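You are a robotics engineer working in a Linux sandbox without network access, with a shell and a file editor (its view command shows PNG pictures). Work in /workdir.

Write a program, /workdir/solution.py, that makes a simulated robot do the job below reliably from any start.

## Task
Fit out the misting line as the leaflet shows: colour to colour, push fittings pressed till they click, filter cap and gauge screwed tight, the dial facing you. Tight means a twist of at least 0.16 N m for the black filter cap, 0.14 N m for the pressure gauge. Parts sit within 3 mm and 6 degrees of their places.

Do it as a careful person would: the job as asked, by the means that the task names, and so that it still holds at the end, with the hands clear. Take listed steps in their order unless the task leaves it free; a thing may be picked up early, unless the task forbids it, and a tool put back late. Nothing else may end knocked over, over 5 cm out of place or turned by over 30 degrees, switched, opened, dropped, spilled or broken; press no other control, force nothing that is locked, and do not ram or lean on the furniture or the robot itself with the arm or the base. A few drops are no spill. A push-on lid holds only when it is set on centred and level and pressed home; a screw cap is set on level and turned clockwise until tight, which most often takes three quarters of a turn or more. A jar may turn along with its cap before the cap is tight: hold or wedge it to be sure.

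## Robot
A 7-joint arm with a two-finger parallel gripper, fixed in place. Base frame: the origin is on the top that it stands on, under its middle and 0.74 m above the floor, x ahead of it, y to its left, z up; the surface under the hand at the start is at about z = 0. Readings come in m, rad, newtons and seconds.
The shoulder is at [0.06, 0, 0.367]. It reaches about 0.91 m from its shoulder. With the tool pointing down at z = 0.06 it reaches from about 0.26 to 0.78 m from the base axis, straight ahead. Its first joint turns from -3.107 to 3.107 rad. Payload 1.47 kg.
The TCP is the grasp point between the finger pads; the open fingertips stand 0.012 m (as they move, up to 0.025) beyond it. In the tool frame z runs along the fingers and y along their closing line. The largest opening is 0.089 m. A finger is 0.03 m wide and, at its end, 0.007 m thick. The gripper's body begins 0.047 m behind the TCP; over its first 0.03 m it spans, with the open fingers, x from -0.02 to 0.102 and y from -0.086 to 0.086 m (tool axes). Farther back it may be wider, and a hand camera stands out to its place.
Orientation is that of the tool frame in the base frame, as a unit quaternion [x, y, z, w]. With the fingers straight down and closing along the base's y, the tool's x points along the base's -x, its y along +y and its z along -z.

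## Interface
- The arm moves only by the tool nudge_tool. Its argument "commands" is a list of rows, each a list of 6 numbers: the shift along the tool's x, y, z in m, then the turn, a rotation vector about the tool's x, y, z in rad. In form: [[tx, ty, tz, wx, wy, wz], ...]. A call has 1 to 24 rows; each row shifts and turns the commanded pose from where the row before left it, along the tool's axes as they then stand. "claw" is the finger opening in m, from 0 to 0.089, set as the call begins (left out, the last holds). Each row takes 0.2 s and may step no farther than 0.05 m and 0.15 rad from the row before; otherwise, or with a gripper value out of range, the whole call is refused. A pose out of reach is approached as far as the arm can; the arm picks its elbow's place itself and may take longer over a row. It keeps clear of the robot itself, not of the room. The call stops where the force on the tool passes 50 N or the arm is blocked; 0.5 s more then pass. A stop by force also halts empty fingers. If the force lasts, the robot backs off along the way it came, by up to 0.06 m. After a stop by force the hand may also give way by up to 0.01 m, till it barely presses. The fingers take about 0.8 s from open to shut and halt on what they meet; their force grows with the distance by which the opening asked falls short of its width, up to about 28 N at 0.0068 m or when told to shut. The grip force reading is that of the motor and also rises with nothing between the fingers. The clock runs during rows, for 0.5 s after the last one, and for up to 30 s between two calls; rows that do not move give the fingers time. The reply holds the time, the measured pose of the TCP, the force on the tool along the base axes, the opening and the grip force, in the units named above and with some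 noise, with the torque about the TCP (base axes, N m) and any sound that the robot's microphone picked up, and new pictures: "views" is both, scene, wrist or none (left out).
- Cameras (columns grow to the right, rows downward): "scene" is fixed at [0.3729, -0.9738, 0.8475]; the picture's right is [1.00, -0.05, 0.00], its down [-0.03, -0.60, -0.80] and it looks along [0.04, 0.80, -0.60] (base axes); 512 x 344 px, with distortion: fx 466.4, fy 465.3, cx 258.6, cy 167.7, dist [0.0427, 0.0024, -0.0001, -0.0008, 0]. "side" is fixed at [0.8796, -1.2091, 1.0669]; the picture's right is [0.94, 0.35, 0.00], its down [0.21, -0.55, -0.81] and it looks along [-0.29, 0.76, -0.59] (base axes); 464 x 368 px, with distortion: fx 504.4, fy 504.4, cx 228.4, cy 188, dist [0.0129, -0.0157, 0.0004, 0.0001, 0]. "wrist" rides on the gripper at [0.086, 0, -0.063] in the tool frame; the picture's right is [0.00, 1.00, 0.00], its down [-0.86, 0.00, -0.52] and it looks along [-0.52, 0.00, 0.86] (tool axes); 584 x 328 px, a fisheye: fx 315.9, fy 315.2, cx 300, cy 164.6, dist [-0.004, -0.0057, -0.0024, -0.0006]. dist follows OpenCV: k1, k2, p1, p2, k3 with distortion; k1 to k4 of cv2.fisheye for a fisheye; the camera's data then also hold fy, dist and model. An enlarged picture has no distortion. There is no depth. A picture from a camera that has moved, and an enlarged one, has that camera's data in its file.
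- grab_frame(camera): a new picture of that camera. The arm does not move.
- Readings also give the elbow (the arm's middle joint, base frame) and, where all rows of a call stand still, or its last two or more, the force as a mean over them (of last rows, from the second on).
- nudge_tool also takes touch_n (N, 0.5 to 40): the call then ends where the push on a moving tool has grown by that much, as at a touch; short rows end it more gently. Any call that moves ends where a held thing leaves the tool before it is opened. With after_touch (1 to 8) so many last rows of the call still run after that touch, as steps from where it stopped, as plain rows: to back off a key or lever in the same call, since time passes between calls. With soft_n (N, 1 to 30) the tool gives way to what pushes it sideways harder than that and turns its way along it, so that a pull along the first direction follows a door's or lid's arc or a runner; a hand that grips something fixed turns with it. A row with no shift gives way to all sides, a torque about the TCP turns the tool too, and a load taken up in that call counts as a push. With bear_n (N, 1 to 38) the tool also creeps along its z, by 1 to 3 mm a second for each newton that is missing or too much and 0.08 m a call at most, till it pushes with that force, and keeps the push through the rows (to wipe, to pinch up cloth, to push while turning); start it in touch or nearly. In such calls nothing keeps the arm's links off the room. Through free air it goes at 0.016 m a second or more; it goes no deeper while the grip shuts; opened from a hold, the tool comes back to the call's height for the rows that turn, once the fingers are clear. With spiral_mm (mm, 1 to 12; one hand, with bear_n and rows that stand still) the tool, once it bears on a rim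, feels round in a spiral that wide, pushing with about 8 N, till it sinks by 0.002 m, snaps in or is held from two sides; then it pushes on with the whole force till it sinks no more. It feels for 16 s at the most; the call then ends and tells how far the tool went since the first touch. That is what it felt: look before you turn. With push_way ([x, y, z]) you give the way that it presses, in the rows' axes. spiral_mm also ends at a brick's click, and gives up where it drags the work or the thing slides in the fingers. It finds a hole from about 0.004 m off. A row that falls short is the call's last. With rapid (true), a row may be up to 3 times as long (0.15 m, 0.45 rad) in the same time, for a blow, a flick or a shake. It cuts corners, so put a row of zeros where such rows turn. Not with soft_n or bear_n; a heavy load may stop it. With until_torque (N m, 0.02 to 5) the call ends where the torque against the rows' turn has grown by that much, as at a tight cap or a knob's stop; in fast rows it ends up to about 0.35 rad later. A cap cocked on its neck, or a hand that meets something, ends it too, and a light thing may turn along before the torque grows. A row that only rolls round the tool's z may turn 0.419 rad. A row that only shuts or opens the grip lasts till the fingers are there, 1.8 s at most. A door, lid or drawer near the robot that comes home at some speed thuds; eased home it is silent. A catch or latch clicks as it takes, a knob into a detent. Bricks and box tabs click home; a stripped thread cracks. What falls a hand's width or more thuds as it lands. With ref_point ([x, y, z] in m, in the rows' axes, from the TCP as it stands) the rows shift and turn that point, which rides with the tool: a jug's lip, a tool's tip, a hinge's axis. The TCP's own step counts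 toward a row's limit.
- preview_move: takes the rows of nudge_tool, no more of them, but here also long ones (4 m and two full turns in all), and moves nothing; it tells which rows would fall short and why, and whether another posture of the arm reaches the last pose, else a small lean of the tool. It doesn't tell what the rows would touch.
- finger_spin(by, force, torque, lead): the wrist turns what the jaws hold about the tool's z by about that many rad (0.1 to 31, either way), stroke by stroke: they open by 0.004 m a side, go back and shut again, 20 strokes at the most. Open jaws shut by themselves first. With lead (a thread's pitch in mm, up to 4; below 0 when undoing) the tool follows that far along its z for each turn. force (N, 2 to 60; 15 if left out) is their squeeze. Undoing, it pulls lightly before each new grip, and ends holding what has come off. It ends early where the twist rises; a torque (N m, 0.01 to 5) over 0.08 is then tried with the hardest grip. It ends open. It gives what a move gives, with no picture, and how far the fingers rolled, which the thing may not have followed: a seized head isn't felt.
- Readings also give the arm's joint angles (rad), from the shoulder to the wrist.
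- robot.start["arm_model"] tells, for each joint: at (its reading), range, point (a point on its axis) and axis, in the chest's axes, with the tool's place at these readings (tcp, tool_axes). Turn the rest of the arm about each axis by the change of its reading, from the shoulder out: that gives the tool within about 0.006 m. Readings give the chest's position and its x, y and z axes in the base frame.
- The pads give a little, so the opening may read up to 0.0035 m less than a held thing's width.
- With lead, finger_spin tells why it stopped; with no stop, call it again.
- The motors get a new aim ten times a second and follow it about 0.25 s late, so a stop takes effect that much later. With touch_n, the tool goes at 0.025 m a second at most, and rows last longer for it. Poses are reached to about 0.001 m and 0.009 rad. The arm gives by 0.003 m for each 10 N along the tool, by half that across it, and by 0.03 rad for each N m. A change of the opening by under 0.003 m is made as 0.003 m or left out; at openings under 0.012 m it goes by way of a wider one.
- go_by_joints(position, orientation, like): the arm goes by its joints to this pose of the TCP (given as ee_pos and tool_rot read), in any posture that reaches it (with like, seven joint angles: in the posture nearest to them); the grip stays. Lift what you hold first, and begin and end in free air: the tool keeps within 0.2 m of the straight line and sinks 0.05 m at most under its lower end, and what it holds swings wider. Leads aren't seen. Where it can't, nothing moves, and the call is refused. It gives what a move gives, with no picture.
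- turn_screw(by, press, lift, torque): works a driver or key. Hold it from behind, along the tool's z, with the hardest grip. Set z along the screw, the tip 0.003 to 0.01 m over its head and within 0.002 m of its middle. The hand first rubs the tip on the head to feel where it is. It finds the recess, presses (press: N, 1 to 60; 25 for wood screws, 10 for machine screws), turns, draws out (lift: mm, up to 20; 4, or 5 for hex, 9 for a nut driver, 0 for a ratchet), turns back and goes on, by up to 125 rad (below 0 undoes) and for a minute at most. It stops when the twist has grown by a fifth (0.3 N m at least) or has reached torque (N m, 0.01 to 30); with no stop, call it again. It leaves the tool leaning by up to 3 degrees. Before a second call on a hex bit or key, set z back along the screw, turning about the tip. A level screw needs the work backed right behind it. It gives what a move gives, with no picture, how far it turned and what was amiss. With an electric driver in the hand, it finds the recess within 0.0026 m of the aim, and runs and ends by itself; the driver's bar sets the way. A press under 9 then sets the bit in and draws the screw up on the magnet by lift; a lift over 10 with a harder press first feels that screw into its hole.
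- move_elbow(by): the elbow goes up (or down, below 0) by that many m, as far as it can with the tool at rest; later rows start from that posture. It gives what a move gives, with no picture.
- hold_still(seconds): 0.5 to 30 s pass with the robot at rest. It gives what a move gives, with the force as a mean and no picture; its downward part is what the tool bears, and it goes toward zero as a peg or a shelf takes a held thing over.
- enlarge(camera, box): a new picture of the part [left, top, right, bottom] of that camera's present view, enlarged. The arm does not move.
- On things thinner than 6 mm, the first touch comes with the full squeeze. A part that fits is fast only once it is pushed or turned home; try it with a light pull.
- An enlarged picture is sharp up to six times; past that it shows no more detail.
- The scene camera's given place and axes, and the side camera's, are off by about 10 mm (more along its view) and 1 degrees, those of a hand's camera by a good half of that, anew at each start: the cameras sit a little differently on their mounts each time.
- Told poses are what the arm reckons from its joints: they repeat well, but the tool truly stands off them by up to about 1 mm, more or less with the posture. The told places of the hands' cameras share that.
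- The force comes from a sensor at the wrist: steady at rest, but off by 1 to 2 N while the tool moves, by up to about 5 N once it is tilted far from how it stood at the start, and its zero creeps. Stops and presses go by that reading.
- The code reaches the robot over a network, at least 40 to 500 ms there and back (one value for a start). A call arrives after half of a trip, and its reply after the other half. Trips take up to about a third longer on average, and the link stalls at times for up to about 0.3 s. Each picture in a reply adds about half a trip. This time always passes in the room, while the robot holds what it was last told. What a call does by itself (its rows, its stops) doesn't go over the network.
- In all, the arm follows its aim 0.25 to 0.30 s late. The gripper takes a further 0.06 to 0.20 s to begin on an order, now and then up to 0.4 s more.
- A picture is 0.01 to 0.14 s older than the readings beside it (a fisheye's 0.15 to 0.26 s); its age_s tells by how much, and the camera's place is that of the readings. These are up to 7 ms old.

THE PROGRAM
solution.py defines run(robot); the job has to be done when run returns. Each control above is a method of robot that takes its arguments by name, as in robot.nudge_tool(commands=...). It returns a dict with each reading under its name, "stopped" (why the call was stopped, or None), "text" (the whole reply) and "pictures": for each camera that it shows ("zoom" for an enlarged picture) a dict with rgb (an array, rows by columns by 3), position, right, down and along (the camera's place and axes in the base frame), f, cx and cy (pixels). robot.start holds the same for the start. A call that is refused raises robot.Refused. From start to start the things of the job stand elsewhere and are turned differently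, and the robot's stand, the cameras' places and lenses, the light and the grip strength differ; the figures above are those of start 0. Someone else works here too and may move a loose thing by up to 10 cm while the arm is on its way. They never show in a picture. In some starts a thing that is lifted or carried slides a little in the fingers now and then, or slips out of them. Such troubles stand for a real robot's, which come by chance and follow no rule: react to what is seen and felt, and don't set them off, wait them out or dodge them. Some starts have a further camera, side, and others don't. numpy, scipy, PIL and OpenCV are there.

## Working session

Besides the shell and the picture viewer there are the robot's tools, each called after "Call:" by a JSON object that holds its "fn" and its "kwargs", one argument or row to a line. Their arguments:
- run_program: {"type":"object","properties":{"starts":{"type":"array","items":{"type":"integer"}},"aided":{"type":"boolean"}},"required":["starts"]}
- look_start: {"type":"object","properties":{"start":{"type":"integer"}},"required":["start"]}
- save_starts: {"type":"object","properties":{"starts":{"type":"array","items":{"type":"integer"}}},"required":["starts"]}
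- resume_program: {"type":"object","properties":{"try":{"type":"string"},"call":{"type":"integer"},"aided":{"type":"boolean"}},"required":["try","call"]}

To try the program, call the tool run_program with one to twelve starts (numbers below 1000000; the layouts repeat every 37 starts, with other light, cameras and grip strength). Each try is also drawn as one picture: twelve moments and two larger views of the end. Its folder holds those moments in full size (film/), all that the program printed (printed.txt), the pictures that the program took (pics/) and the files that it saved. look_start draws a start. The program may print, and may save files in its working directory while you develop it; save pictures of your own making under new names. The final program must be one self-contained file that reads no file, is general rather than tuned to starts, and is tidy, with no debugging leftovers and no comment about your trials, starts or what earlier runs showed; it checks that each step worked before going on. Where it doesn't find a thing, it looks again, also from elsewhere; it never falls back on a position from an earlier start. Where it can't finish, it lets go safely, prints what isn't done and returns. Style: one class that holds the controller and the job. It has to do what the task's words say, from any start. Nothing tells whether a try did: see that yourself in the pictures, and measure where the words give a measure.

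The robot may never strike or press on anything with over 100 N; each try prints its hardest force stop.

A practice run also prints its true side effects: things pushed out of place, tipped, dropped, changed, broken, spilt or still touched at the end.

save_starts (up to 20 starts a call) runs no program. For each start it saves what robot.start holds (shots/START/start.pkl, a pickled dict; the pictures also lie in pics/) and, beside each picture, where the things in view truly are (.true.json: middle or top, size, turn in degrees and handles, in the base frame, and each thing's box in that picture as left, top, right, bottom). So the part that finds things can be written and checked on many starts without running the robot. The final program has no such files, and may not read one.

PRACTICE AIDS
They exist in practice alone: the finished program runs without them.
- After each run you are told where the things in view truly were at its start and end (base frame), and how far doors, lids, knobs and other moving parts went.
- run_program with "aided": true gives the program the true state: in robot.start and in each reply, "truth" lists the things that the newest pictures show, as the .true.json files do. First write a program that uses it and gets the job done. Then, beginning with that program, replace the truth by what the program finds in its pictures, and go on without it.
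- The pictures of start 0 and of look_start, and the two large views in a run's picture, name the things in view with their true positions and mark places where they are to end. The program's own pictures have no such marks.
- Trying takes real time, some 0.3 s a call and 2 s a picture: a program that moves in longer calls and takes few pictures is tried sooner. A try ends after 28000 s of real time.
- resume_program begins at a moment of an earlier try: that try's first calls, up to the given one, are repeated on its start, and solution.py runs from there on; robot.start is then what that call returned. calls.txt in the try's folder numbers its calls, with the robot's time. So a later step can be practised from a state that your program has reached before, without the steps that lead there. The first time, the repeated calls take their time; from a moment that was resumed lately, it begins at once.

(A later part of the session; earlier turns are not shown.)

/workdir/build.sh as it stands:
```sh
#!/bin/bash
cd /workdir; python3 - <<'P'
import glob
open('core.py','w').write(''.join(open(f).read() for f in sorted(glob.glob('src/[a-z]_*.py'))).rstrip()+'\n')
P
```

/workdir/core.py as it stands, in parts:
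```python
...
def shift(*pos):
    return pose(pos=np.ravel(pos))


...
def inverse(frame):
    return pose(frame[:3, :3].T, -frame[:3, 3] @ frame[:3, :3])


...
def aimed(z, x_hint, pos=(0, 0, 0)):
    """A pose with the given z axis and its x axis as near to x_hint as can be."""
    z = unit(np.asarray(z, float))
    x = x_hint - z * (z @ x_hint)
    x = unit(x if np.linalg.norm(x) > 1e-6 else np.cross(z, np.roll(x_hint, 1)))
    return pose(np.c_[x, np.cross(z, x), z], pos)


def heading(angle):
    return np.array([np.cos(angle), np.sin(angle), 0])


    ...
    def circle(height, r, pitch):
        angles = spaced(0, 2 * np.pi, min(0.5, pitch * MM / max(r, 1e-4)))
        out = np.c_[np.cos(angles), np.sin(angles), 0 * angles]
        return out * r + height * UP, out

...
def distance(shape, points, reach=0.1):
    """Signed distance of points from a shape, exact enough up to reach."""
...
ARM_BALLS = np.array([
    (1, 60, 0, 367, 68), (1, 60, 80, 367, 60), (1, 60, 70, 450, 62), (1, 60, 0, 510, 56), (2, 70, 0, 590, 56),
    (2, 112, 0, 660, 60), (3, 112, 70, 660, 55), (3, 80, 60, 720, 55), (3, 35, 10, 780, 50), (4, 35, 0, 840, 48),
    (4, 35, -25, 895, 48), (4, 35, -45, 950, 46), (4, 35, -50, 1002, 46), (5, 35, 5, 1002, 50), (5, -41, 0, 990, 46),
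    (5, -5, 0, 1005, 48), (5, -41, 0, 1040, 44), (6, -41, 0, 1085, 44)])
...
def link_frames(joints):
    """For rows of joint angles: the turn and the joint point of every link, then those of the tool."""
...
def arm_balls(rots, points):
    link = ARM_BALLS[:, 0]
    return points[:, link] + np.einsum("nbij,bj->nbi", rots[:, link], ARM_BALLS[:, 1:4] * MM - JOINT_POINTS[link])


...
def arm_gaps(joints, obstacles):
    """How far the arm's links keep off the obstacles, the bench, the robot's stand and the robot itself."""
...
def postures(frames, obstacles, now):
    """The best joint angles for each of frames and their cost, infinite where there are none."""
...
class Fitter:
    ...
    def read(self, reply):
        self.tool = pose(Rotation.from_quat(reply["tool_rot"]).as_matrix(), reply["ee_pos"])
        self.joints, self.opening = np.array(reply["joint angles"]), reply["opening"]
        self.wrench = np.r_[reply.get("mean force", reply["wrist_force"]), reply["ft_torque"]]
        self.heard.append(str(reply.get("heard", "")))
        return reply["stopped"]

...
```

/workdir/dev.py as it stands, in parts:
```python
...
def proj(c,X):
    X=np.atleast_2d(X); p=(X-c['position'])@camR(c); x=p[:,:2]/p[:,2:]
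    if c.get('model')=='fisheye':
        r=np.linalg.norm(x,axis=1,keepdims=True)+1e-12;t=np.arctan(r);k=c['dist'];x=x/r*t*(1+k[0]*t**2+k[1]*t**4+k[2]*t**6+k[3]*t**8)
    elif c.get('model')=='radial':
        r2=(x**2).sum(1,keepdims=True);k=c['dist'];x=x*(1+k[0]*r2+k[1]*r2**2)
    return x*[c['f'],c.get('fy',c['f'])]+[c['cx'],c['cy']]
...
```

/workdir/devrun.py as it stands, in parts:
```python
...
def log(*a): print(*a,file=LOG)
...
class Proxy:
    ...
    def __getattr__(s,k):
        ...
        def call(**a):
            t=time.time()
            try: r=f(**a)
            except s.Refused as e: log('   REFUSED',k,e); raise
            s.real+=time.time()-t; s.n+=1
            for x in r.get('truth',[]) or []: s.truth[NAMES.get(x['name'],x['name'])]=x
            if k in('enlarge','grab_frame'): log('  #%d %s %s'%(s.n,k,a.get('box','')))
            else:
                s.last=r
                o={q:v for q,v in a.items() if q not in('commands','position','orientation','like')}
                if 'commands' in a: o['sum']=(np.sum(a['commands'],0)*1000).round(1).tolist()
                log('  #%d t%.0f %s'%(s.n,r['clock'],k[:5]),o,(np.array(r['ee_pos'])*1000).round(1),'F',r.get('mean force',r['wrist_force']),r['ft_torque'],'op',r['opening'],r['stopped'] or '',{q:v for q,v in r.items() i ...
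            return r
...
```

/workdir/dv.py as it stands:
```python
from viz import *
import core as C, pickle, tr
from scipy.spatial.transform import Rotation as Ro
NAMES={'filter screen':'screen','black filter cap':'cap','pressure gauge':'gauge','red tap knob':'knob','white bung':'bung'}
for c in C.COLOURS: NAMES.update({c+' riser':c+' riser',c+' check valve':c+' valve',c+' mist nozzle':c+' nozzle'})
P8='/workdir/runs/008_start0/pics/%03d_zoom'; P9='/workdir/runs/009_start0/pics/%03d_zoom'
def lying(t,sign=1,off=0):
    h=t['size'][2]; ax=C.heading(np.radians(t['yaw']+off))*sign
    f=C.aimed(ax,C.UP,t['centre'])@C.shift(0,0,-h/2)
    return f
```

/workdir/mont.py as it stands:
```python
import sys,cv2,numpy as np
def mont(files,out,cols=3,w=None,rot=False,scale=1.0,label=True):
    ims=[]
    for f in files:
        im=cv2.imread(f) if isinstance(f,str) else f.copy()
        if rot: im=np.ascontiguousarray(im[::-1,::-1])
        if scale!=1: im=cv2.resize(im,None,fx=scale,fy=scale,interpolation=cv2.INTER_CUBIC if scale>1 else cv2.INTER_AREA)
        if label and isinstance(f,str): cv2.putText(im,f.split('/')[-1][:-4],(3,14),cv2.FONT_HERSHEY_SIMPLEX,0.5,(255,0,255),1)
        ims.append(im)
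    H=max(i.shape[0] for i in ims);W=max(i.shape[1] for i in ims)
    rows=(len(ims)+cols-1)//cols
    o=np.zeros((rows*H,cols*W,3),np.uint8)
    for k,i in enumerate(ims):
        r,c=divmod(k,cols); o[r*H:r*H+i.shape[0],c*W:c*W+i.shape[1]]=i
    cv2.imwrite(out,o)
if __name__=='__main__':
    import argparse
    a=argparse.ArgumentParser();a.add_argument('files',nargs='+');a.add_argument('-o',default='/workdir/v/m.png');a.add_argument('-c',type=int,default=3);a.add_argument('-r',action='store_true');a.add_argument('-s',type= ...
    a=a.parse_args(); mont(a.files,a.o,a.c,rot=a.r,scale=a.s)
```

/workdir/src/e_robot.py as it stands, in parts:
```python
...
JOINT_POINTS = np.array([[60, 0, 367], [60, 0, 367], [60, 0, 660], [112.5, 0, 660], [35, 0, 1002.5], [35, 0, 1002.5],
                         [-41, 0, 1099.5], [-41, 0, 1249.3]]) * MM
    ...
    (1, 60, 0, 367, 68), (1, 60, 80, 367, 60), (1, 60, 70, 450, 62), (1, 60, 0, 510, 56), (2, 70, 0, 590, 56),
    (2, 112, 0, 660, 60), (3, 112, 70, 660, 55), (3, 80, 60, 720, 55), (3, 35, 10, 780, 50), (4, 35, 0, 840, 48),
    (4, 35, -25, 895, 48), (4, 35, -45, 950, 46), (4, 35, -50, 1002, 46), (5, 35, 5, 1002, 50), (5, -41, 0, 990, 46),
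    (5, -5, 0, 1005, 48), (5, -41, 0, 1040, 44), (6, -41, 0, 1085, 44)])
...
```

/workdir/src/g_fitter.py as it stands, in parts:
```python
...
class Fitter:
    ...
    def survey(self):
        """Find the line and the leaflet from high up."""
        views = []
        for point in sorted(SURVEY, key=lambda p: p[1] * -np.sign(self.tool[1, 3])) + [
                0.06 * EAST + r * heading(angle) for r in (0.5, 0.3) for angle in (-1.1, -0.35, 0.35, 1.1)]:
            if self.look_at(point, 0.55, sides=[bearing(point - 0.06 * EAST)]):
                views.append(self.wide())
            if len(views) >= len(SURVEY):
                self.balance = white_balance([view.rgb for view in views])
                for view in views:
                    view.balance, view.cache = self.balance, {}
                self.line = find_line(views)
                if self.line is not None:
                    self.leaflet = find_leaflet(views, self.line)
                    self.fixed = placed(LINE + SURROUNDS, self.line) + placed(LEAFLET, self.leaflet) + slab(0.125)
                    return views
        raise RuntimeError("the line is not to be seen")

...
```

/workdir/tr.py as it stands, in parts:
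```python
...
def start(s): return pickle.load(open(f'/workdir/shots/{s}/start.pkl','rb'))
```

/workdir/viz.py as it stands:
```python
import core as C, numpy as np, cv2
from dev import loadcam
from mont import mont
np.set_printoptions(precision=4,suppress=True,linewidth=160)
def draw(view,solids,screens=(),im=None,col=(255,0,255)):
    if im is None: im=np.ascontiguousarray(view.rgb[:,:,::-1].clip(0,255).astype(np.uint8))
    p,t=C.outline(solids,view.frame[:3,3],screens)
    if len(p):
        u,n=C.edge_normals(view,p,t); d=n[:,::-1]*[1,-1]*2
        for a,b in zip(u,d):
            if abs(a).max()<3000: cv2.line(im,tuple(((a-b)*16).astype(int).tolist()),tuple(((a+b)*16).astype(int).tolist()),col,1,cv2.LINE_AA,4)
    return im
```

```bash
cd /workdir && python3 - <<'P'
s=open('devrun.py').read()
s=s.replace("log('   REFUSED',k,e); raise","log('   REFUSED',k,e,np.array(a.get('like',0)).round(2)); raise")
s=s.replace("if 'commands' in a: o['sum']","if 'like' in a: o['q']=r['joint angles']; o['dq']=float(abs(np.array(a['like'])-r['joint angles']).max().round(2))\n                if 'commands' in a: o['sum']")
open('devrun.py','w').write(s)
P
python3 - <<'P'
from dv import *
for a in (0.7,0,-0.7):
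    p=0.06*C.EAST+.42*C.heading(a)
    f=(C.aimed(-C.UP,C.heading(a-np.pi/2),p)@C.shift(0,0,-.55)@C.inverse(C.MOUNT))[None]
    q,c=C.postures(f,[],np.zeros(7)); print(q,c,C.arm_gaps(q,[]))
    b=C.arm_balls(*C.link_frames(q))[0]; print((C.distance(C.POST,b,.3)-C.ARM_BALLS[:,4]/1000).round(3))
P
grep -h -i "refus\|jgo" runs/*/printed.txt | head -40
```

```text
[[ 0.6286 -0.7636  0.0553  2.5311  0.0664  0.8299 -0.0519]] [0.6043] [0.0369]
[0.123 0.052 0.066 0.152 0.175 0.18  0.13  0.097 0.121 0.136 0.176 0.221 0.254 0.213 0.254 0.246 0.256 0.256]
[[ 0.5421 -0.8377 -0.3987  2.5083 -0.4937  0.9228  0.3865]] [0.7185] [0.037]
[0.123 0.053 0.06  0.147 0.175 0.198 0.139 0.139 0.204 0.228 0.252 0.254 0.254 0.25  0.254 0.252 0.256 0.256]
[[-1.4128 -0.8966  0.5033  2.4931  0.6398  0.9957 -0.5006]] [0.9553] [0.0322]
[0.123 0.183 0.135 0.057 0.047 0.058 0.123 0.151 0.162 0.198 0.229 0.254 0.254 0.25  0.254 0.252 0.256 0.256]
Refused: -189 is not a number from 0 to 328
jgo [ 0.0555 -1.2131 -0.0144  3.0174  0.243   1.0906 -0.8225] [ 0.0125 -0.0029 -0.0116  0.0016 -0.014  -0.0016  0.0145] [-0.0002 -0.     -0.0001] 3.5
jgo [-0.3982 -0.2299 -0.0329  2.416   0.4144  0.8755 -1.4712] [ 0.0182 -0.0061 -0.0161  0.005  -0.0024 -0.0045  0.0012] [-0.0006  0.0009  0.0004] 9.4
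jgo [-0.5963 -0.2648 -0.008   2.4695  0.6282  0.9409  1.3729] [-0.0177  0.0048  0.015  -0.0035  0.0058  0.0071 -0.0009] [ 0.     -0.0001 -0.0004] 17.4
jgo [-0.3819 -0.7846 -0.0092  2.79    0.4114  1.2536  1.204 ] [-0.0071 -0.0044  0.0042  0.003   0.0036 -0.0006 -0.003 ] [-0.0001 -0.0002 -0.0001] 22.4
jgo [-0.045   0.417  -0.0259  1.5843 -0.3044  1.1889  1.7977] [ 0.026   0.005  -0.0301 -0.0033  0.0144  0.0001 -0.0087] [ 0.0006  0.0006 -0.0011] 28.0
jgo [-0.325   0.0718  0.0023  2.1642  0.3544  0.5732  2.3776] [ 0.021   0.0002 -0.0213 -0.0022 -0.0004  0.0048  0.0044] [-0.0004 -0.0002  0.0004] 33.9
jgo [-0.7056  0.4822 -0.003   1.458   0.1641  1.6816  0.3168] [ 0.0166 -0.0042 -0.018   0.006   0.0049 -0.0056 -0.0048] [ 0.0003  0.0001 -0.0002] 41.1
jgo [-0.6985 -0.0365  0.0037  1.8723  0.0001  1.3058 -0.6948] [-0.0415 -0.0005  0.0413  0.0007 -0.0001  0.0002 -0.0012] [0.     0.0001 0.    ] 46.7
jgo [-0.692  -0.0365 -0.0027  1.8723 -0.0001  1.3058  0.8753] [-0.045   0.0015  0.0427  0.0007  0.0021  0.0012 -0.0043] [-0.0002  0.     -0.0003] 52.3
jgo [ 1.3424  0.2129  0.0477  1.9377 -0.566   1.541  -0.6965] [-0.0234  0.0001  0.0253  0.0013 -0.005   0.004   0.0055] [-0.0004 -0.0002  0.    ] 3.6
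jgo [ 0.7131 -0.2299 -0.0073  2.364  -0.0089  1.0086 -1.3836] [-0.0081  0.0009  0.0093 -0.001   0.0039  0.0024 -0.0024] [-0.0007 -0.0001  0.    ] 9.3
jgo [-0.2958  0.5091  0.0018  1.4879  0.4623  1.6873  0.6779] [ 0.0118 -0.0011 -0.0158  0.0031  0.0057  0.0007 -0.0039] [-0.0002 -0.0002 -0.0006] 16.1
jgo [-0.2446  0.0766 -0.0072  2.1872  0.8203  0.5773  1.7317] [ 0.0366  0.0004 -0.0418 -0.0042 -0.0013  0.0087  0.0013] [-0.0003 -0.0004  0.0003] 22.3
jgo [-0.8188  0.5394  0.0065  2.0247 -0.0061  0.5775  0.6918] [ 0.0248 -0.0004 -0.0255  0.0053  0.0231 -0.0065 -0.0148] [-0.0005 -0.0003 -0.0004] 29.2
jgo [-0.8188  0.5394  0.0065  2.0247 -0.0061  0.5775  0.6918] [ 0.0438 -0.0004 -0.0445  0.0013  0.0411 -0.0015 -0.0268] [-0.0005  0.0002 -0.0005] 39.7
jgo [-0.8188  0.5394  0.0065  2.0247 -0.0061  0.5775  0.6918] [ 0.0368 -0.0004 -0.0365  0.0003  0.0341 -0.0015 -0.0178] [0.0006 0.0003 0.0001] 49.2
jgo [-0.8188  0.5394  0.0065  2.0247 -0.0061  0.5775  0.6918] [ 0.0228 -0.0004 -0.0235  0.0033  0.0201 -0.0035 -0.0108] [-0.0011 -0.0001 -0.0006] 58.1
jgo [-0.685   0.501  -0.0032  2.214  -1.8552  0.5625  2.5457] [ 0.008   0.002  -0.0088 -0.001   0.0012 -0.0035  0.0003] [ 0.0003  0.0001 -0.0005] 74.9
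jgo [-0.8777  0.6784  0.001   1.7436  0.209   0.9759  0.4834] [ 0.0187  0.0036 -0.02   -0.0056  0.013   0.0051 -0.0084] [ 0.0002  0.0001 -0.0006] 85.5
jgo [ 0.9322 -0.7613 -0.0038  2.5304 -0.0046  0.8285  0.0036] [-0.0302 -0.0017  0.0208  0.0006  0.0326  0.0005 -0.0276] [-0.0001 -0.      0.0005] 3.5
jgo [ 0.1748 -0.7613  0.0019  2.5304  0.0022  0.8285 -0.0018] [-0.0018  0.0043  0.0001 -0.0034  0.0048  0.0045 -0.0032] [ 0.0005 -0.0003  0.    ] 7.3
refused it found no way there; nothing moved [-0.5758 -0.7613  0.0023  2.5304  0.0028  0.8285 -0.0022]
jgo [ 1.156  -0.7613 -0.0023  2.5304 -0.0027  0.8285  0.0021] [-0.041   0.0023  0.0323 -0.0034  0.0397  0.0045 -0.0301] [-0.0004  0.0004  0.0003] 3.8
jgo [ 0.4002 -0.7613  0.0022  2.5304  0.0026  0.8285 -0.0021] [-0.0022  0.0023  0.0028 -0.0014  0.0064  0.0045 -0.0049] [-0.0007  0.0007 -0.0006] 10.2
jgo [-0.3486 -0.7613  0.0012  2.5304  0.0015  0.8285 -0.0012] [ 0.0086  0.0023 -0.0082 -0.0034 -0.0045  0.0045  0.0042] [-0.0003 -0.0006  0.0002] 19.2
jgo [ 1.1479 -0.7613 -0.0028  2.5304 -0.0034  0.8285  0.0026] [ 0.0161  0.0003 -0.0142  0.0006 -0.0086 -0.0015  0.0044] [-0.0003  0.      0.    ] 3.1
jgo [ 0.3921 -0.7613  0.0017  2.5304  0.002   0.8285 -0.0016] [-0.0061  0.0003  0.0033 -0.0034  0.007   0.0045 -0.0054] [ 0.0001 -0.0004  0.0004] 7.4
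jgo [-0.3566 -0.7613  0.0007  2.5304  0.0009  0.8285 -0.0007] [-0.0084 -0.0027  0.0043  0.0036  0.0061 -0.0045 -0.0043] [-0.0001 -0.0008 -0.0001] 12.1
jgo [ 0.8277 -0.7613  0.0098  2.5304  0.0118  0.8285 -0.0092] [-0.0217 -0.0017  0.0142  0.0006  0.0212  0.0005 -0.0188] [-0.     -0.0004  0.    ] 3.6
jgo [ 0.0949 -0.7613 -0.0035  2.5304 -0.0042  0.8285  0.0033] [ 0.0031  0.0023 -0.0055 -0.0034  0.0012  0.0045 -0.0053] [ 0.0003 -0.0004  0.0005] 7.9
refused it found no way there; nothing moved [-0.6612 -0.7613  0.0013  2.5304  0.0015  0.8285 -0.0012]
jgo [ 0.114  -0.7613 -0.0022  2.5304 -0.0026  0.8285  0.0021] [ 0.01   -0.0027 -0.0078  0.0036 -0.0074 -0.0025  0.0069] [-0.0003  0.0001 -0.0003] 3.8
refused it found no way there; nothing moved [-0.6366 -0.7613 -0.0017  2.5304 -0.0021  0.8285  0.0016]
refused it found no way there; nothing moved [-1.3812 -0.7613 -0.006   2.5304 -0.0071  0.8285  0.0056]
jgo [ 0.1933 -0.7613  0.0031  2.5304  0.0037  0.8285 -0.0029] [-0.0033 -0.0017  0.0019  0.0006  0.0033  0.0005 -0.0021] [-0.0004 -0.      0.0003] 3.5
refused it found no way there; nothing moved [-0.5573 -0.7613  0.0036  2.5304  0.0043  0.8285 -0.0034]
refused it found no way there; nothing moved [-1.3019 -0.7613 -0.0006  2.5304 -0.0007  0.8285  0.0006]
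jgo [ 0.7608 -0.7613  0.0054  2.5304  0.0064  0.8285 -0.005 ] [-0.0138 -0.0017  0.0106  0.0006  0.0126 -0.0015 -0.014 ] [ 0.0002 -0.      0.0001] 3.3
```

```bash
cd /workdir && python3 - <<'P'
from dv import *
for tag,q in (('ok',[-0.3566,-0.7613,0,2.53,0,0.83,0]),('ok',[-0.3819,-0.7846,0,2.79,0.41,1.25,1.2]),('ok',[0.0555,-1.2131,-0.0144,3.0174,0.243,1.09,-0.8]),('no',[-0.5573,-0.7613,0,2.53,0,0.83,0]),('no',[-0.66,-0.7613,0,2.53,0,0.83,0]),('no',[-1.38,-0.7613,0,2.53,0,0.83,0]),('no',[-1.4128,-0.8966,0.5033,2.4931,0.6398,0.9957,-0.5006])):
    b=C.arm_balls(*C.link_frames(np.array([q])))[0]; print(tag,(C.distance(C.POST,b,.3)-C.ARM_BALLS[:,4]/1000).round(3)[:9])
P
python3 mont.py -o v/a.png -c 2 -s 1.6 shots/2/pics/*scene.png shots/5/pics/*scene.png shots/15/pics/*scene.png shots/20/pics/*scene.png
```

```text
ok [ 0.123  0.108  0.051  0.059  0.038  0.028 -0.033  0.021  0.109]
ok [ 0.123  0.11   0.051  0.056  0.033  0.022 -0.038  0.019  0.112]
ok [0.123 0.077 0.029 0.096 0.102 0.115 0.062 0.042 0.094]
no [ 0.123  0.124  0.064  0.046  0.011 -0.002 -0.032  0.029  0.109]
no [ 0.123  0.132  0.072  0.041 -0.    -0.016 -0.017  0.036  0.109]
no [0.123 0.181 0.136 0.061 0.041 0.034 0.108 0.114 0.121]
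no [0.123 0.183 0.135 0.057 0.047 0.058 0.123 0.151 0.162]
```

View /workdir/v/a.png

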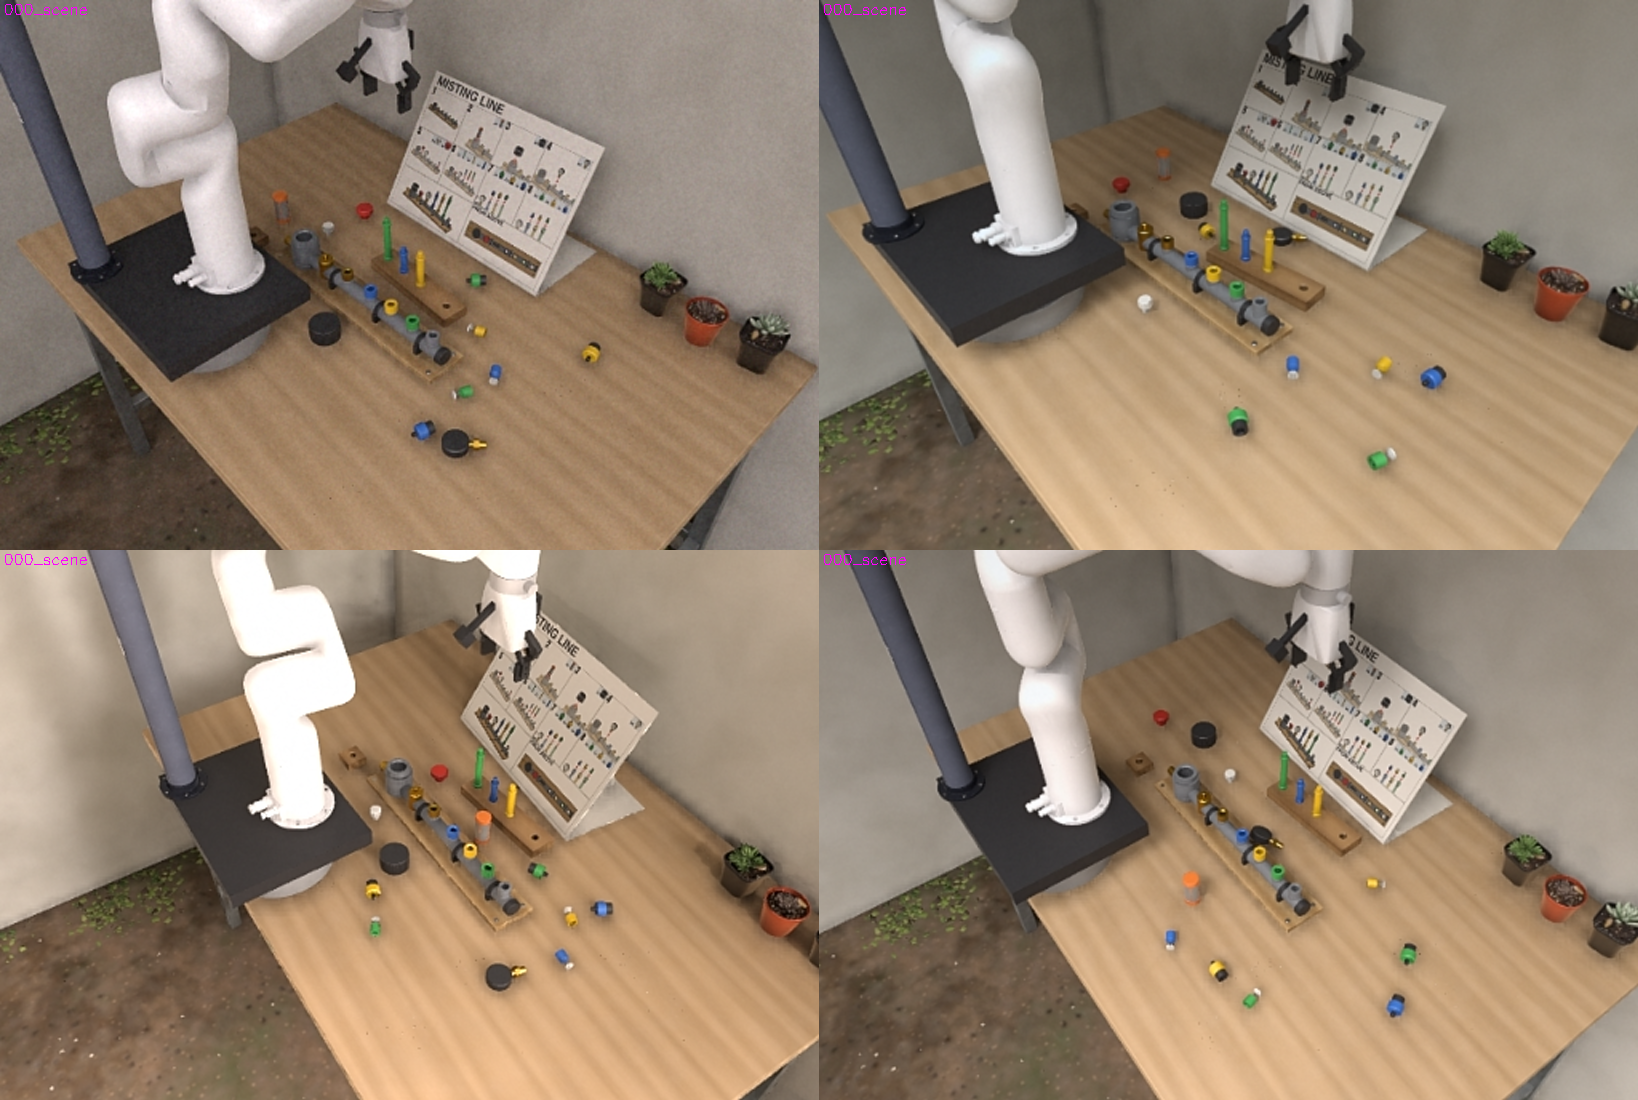

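```bash
cd /workdir && cat > t13.py <<'P'
from dv import *
from dev import proj
import glob
ims=[]
for s in range(37):
    st=tr.start(s)
    if 'side' not in st['pictures']: continue
    c=dict(st['pictures']['side']); c={k:(np.array(v) if isinstance(v,list) else v) for k,v in c.items()}
    im=cv2.resize(np.ascontiguousarray(c['rgb'][:,:,::-1]),None,fx=1.6,fy=1.6,interpolation=cv2.INTER_CUBIC)
    b=C.arm_balls(*C.link_frames(np.array([st['joint angles']])))[0]
    u=proj(c,b)
    if (u[4:9,1]>0).sum()<4: continue
    for k,(p,x,r) in enumerate(zip(u,b,C.ARM_BALLS[:,4])):
        cv2.circle(im,tuple((p*1.6).astype(int).tolist()),int(1.6*r/1000*c['f']/((x-c['position'])@c['along'])),(0,0,255) if k in(1,2,6,7) else (255,0,0),1)
    ims.append(im)
print(len(ims))
mont(ims[:6],'v/a.png',3)
P
python3 t13.py
```

```text
17
```

View /workdir/v/a.png

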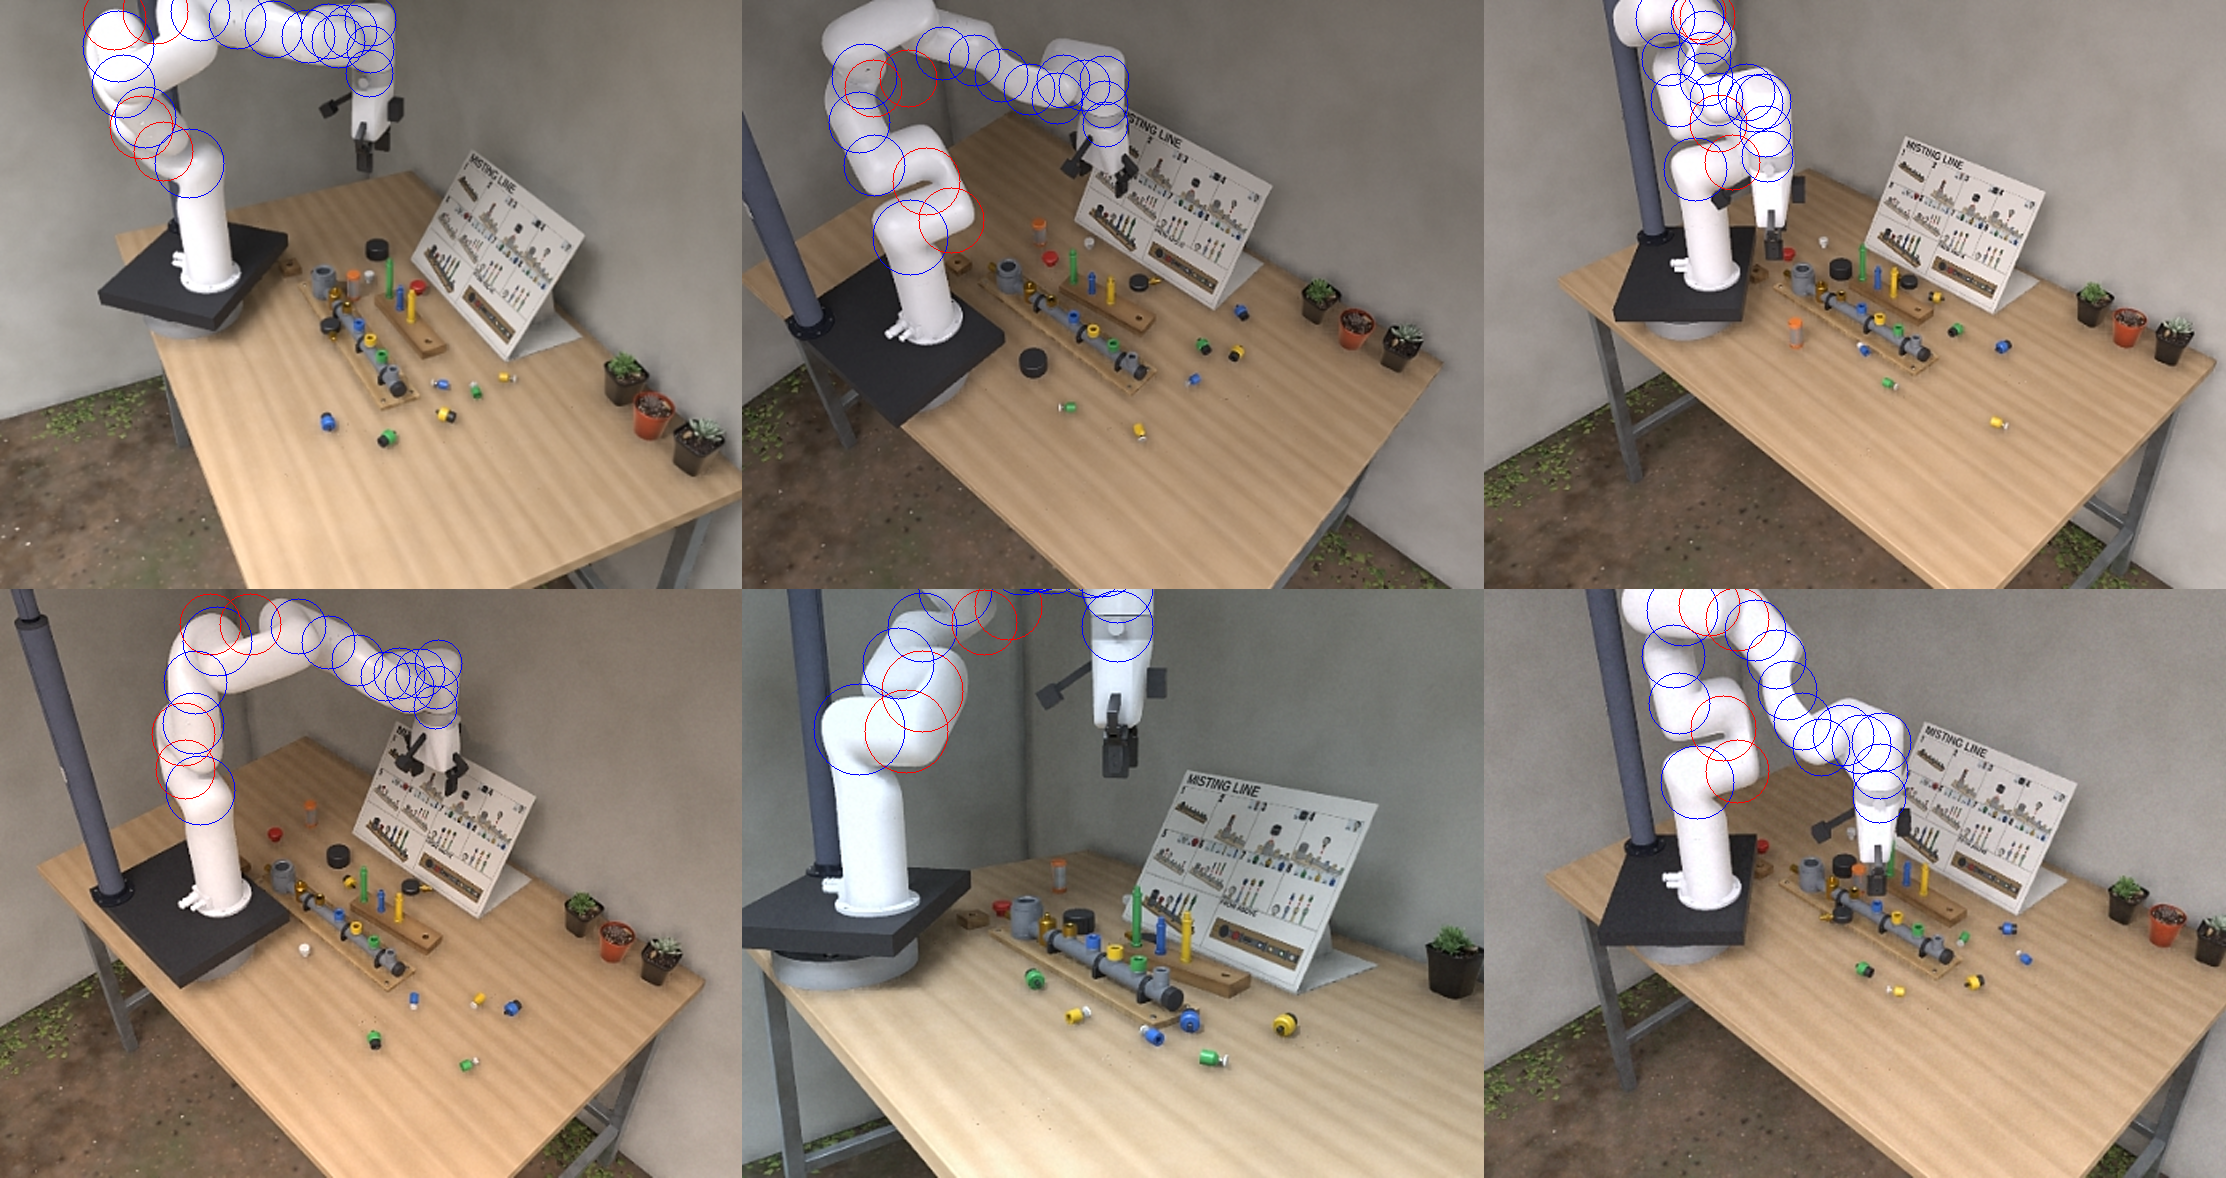

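```bash
cd /workdir && cat > t14.py <<'P'
from dv import *
from dev import proj
import glob
data=[]
for s in range(39):
    st=tr.start(s)
    for k in('side','scene'):
        if k not in st['pictures']: continue
        c={k:(np.array(v) if isinstance(v,list) else v) for k,v in st['pictures'][k].items()}
        g=cv2.GaussianBlur(c['rgb'].astype(np.float32),(0,0),1); v=g.min(2)
        # wall level from the right top corner
        wall=np.percentile(v[:40,-150:],70); m=(v>wall*1.13).astype(np.float32)
        data.append((c,m,C.link_frames(np.array([st['joint angles']]))))
ims=[]
for link in (2,3,4,5):
    P=C.JOINT_POINTS[link+(link in(2,4))]
    g=np.arange(-.2,.2,.008); G=np.stack(np.meshgrid(g,g,g,indexing='ij'),-1).reshape(-1,3)+P
    n=np.zeros(len(G));k=np.zeros(len(G))
    for c,m,(R,p) in data:
        X=(G-C.JOINT_POINTS[link])@R[0,link].T+p[0,link]; u=proj(c,X).round().astype(int)
        ok=(u[:,0]>=0)&(u[:,1]>=0)&(u[:,0]<m.shape[1])&(u[:,1]<m.shape[0]); u=u*ok[:,None]
        n+=ok;k+=ok*m[u[:,1],u[:,0]]
    V=(k/(n+2)).reshape(len(g),len(g),len(g))
    for ax in(0,1):
        im=cv2.resize((V.max(ax).T[::-1]/V.max())**3*255,None,fx=8,fy=8,interpolation=cv2.INTER_LINEAR).astype(np.uint8); im=cv2.cvtColor(im,cv2.COLOR_GRAY2BGR)
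        for b in C.ARM_BALLS:
            if b[0]==link or (b[0],link)in((3,2),(5,4)) and abs(b[1:4]/1000-P)[[0,2]].max()<.01:
                q=b[1:4]/1000-P; cv2.circle(im,(int((q[1-ax]+.204)*1000),int((.196-q[2])*1000)),int(b[4]),(0,0,255),1)
        cv2.putText(im,'link %d %s'%(link,'yz' if ax==0 else 'xz'),(5,15),0,.5,(0,255,0)); ims.append(im)
mont(ims,'v/a.png',4)
P
python3 - <<'P'
s=open('/workdir/src/e_robot.py').read()
s=s.replace("(3, 112, 70, 660, 55), (3, 80, 60, 720, 55), (3, 35, 10, 780, 50)","(3, 112, -70, 660, 55), (3, 80, -60, 720, 55), (3, 35, -10, 780, 50)")
open('/workdir/src/e_robot.py','w').write(s)
P
./build.sh; python3 t14.py
```

```text
/workdir/t14.py:20: RuntimeWarning: invalid value encountered in cast
  X=(G-C.JOINT_POINTS[link])@R[0,link].T+p[0,link]; u=proj(c,X).round().astype(int)
```

View /workdir/v/a.png

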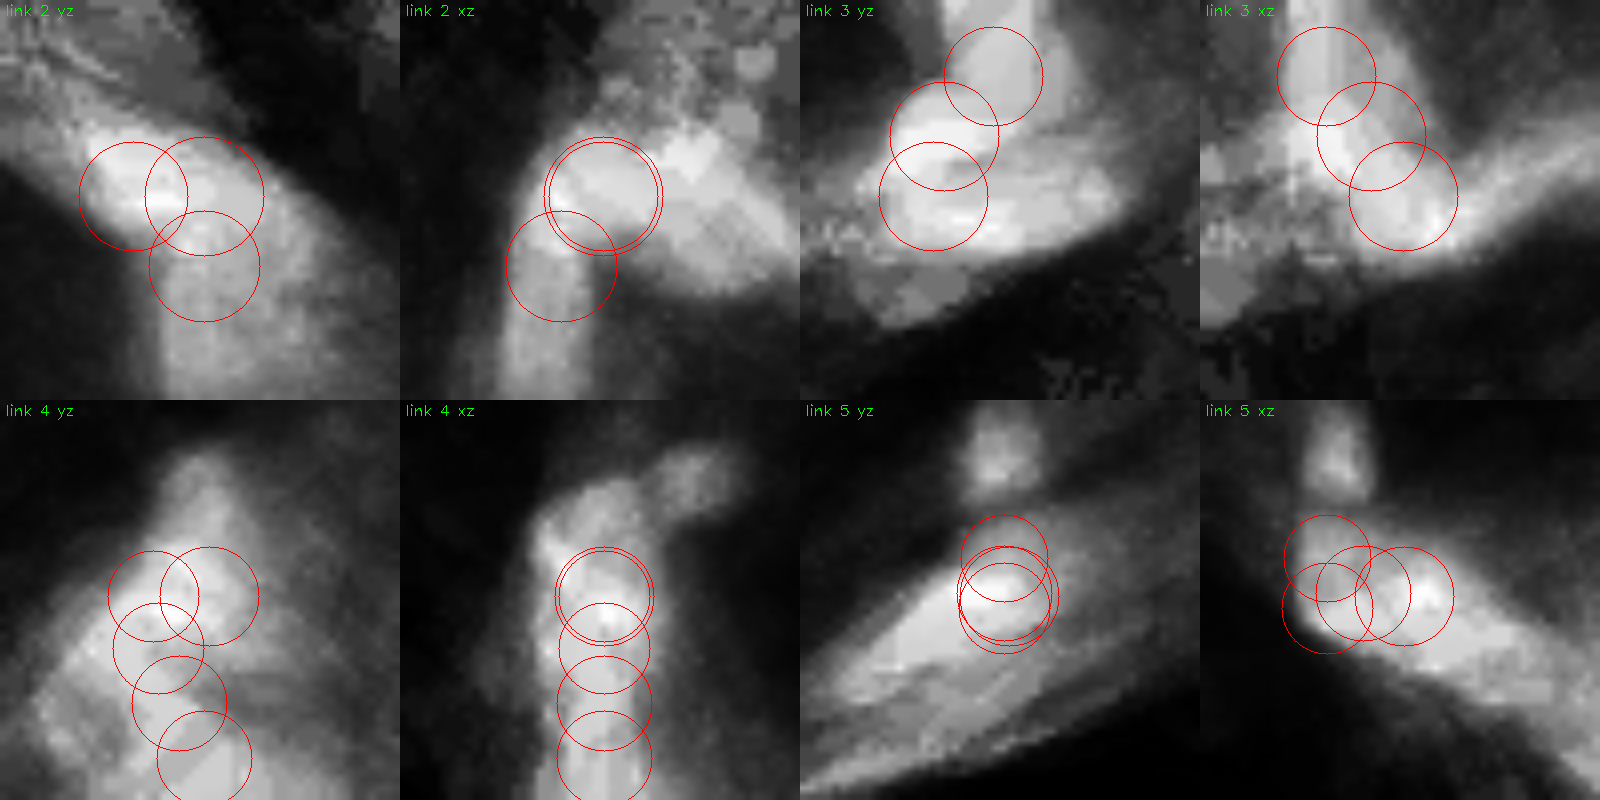

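```bash
cd /workdir && python3 - <<'P'
s=open('/workdir/src/e_robot.py').read()
s=s.replace("(3, 80, -60, 720, 55), (3, 35, -10, 780, 50)","(3, 55, -60, 710, 55), (3, 35, -5, 780, 52)")
s=s.replace("(4, 35, -50, 1002, 46), (5, 35, 5, 1002, 50), (5, -41, 0, 990, 46),","(4, 35, -60, 1002, 46), (5, 35, 25, 1002, 52), (5, -41, 0, 970, 46),")
open('/workdir/src/e_robot.py','w').write(s)
P
./build.sh; python3 - <<'P'
from dv import *
for tag,q in (('ok',[-0.3566,-0.7613,0,2.53,0,0.83,0]),('ok',[-0.3819,-0.7846,0,2.79,0.41,1.25,1.2]),('ok',[0.0555,-1.2131,-0.0144,3.0174,0.243,1.09,-0.8]),('no',[-0.5573,-0.7613,0,2.53,0,0.83,0]),('no',[-0.66,-0.7613,0,2.53,0,0.83,0]),('no',[-1.38,-0.7613,0,2.53,0,0.83,0]),('no',[-1.4128,-0.8966,0.5033,2.4931,0.6398,0.9957,-0.5006])):
    b=C.arm_balls(*C.link_frames(np.array([q])))[0]; print(tag,(C.distance(C.POST,b,.3)-C.ARM_BALLS[:,4]/1000).round(3)[:9],C.arm_gaps(np.array([q]),[]))
P
```

```text
ok [0.123 0.108 0.051 0.059 0.038 0.028 0.098 0.11  0.116] [0.0126]
ok [0.123 0.11  0.051 0.056 0.033 0.022 0.092 0.109 0.117] [0.0066]
ok [0.123 0.077 0.029 0.096 0.102 0.115 0.184 0.162 0.107] [0.0135]
no [ 0.123  0.124  0.064  0.046  0.011 -0.002  0.063  0.086  0.112] [-0.017]
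no [ 0.123  0.132  0.072  0.041 -0.    -0.016  0.045  0.074  0.11 ] [-0.0308]
no [ 0.123  0.181  0.136  0.061  0.041  0.034 -0.03   0.017  0.11 ] [-0.0448]
no [0.123 0.183 0.135 0.057 0.047 0.058 0.006 0.058 0.149] [-0.0085]
```

```bash
cd /workdir && sed -i 's/sides=\[bearing(point - 0.06 \* EAST)\]/sides=bearing(point - 0.06 * EAST) + np.array([0, np.pi])/' src/g_fitter.py && ./build.sh
```

```text
(no output)
```

Call:
{"fn": "run_program", "kwargs": {
  "starts": [0],
  "aided": true
}}

```text
start 0: the program ran to its end; ended at 117 s after 100 calls; force stops 0; side effects: none; picture: runs/015_start0/film.png
truly, at the start (base frame, m): filter screen middle [0.322, 0.163, 0.033], turned -127.0 degrees; black filter cap middle [0.311, 0.347, 0.016], turned 86.0 degrees; pressure gauge middle [0.331, 0.011, 0.021], turned -148.0 degrees; red tap knob middle [0.452, 0.231, 0.013], turned -164.0 degrees; white bung middle [0.333, 0.232, 0.013], turned 130.0 degrees; blue riser middle [0.443, 0.13, 0.046], turned -43.0 degrees; yellow riser middle [0.48, 0.096, 0.056], turned -43.0 degrees; green riser middle [0.407, 0.164, 0.066], turned -43.0 degrees; blue check valve middle [0.429, -0.239, 0.013], turned 124.0 degrees; yellow check valve middle [0.625, -0.143, 0.013], turned -10.0 degrees; green check valve middle [0.545, -0.236, 0.013], turned -113.0 degrees; blue mist nozzle middle [0.591, -0.06, 0.009], turned -174.0 degrees; yellow mist nozzle middle [0.71, 0.003, 0.009], turned 9.0 degrees; green mist nozzle middle [0.661, -0.053, 0.009], turned 119.0 degrees; riser holder middle [0.473, 0.103, 0.011], turned -43.0 degrees; misting leaflet middle [0.612, 0.272, 0.133], turned -45.0 degrees
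truly, at the end (base frame, m): filter screen middle [0.322, 0.163, 0.033], turned -127.0 degrees; black filter cap middle [0.311, 0.347, 0.016], turned 86.0 degrees; pressure gauge middle [0.331, 0.011, 0.021], turned -148.0 degrees; red tap knob middle [0.452, 0.231, 0.013], turned -164.0 degrees; white bung middle [0.333, 0.232, 0.013], turned 130.0 degrees; blue riser middle [0.443, 0.13, 0.046], turned -43.0 degrees; yellow riser middle [0.48, 0.096, 0.056], turned -43.0 degrees; green riser middle [0.407, 0.164, 0.066], turned -43.0 degrees; blue check valve middle [0.429, -0.239, 0.013], turned 124.0 degrees; yellow check valve middle [0.625, -0.143, 0.013], turned -10.0 degrees; green check valve middle [0.545, -0.236, 0.013], turned -113.0 degrees; blue mist nozzle middle [0.591, -0.06, 0.009], turned -174.0 degrees; yellow mist nozzle middle [0.71, 0.003, 0.009], turned 9.0 degrees; green mist nozzle middle [0.661, -0.053, 0.009], turned 119.0 degrees; riser holder middle [0.473, 0.103, 0.011], turned -43.0 degrees
cor [ 3.8064 -0.9252  0.4224  4.7336  0.7027  1.3585] miss 0.031028972118532103 line [0.3983 0.0023 0.0002] -45.048226967742494
missing ['yellow nozzle']
screen [ 1 -1  0]; cap [0 0 0]; knob [ 1 -1 -1]; bung [-1 -1 12]; blue riser [ 1 -1  0]; yellow riser [ 0 -1  0]; green nozzle [0 0 0]; yellow valve [1 0 0]; blue nozzle [0 0 0]; green riser [0 0 0]; gauge [ 0  1 -1]; green valve [1 1 0]; blue valve [1 0 0]
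real 107 robot 87 calls 100
```

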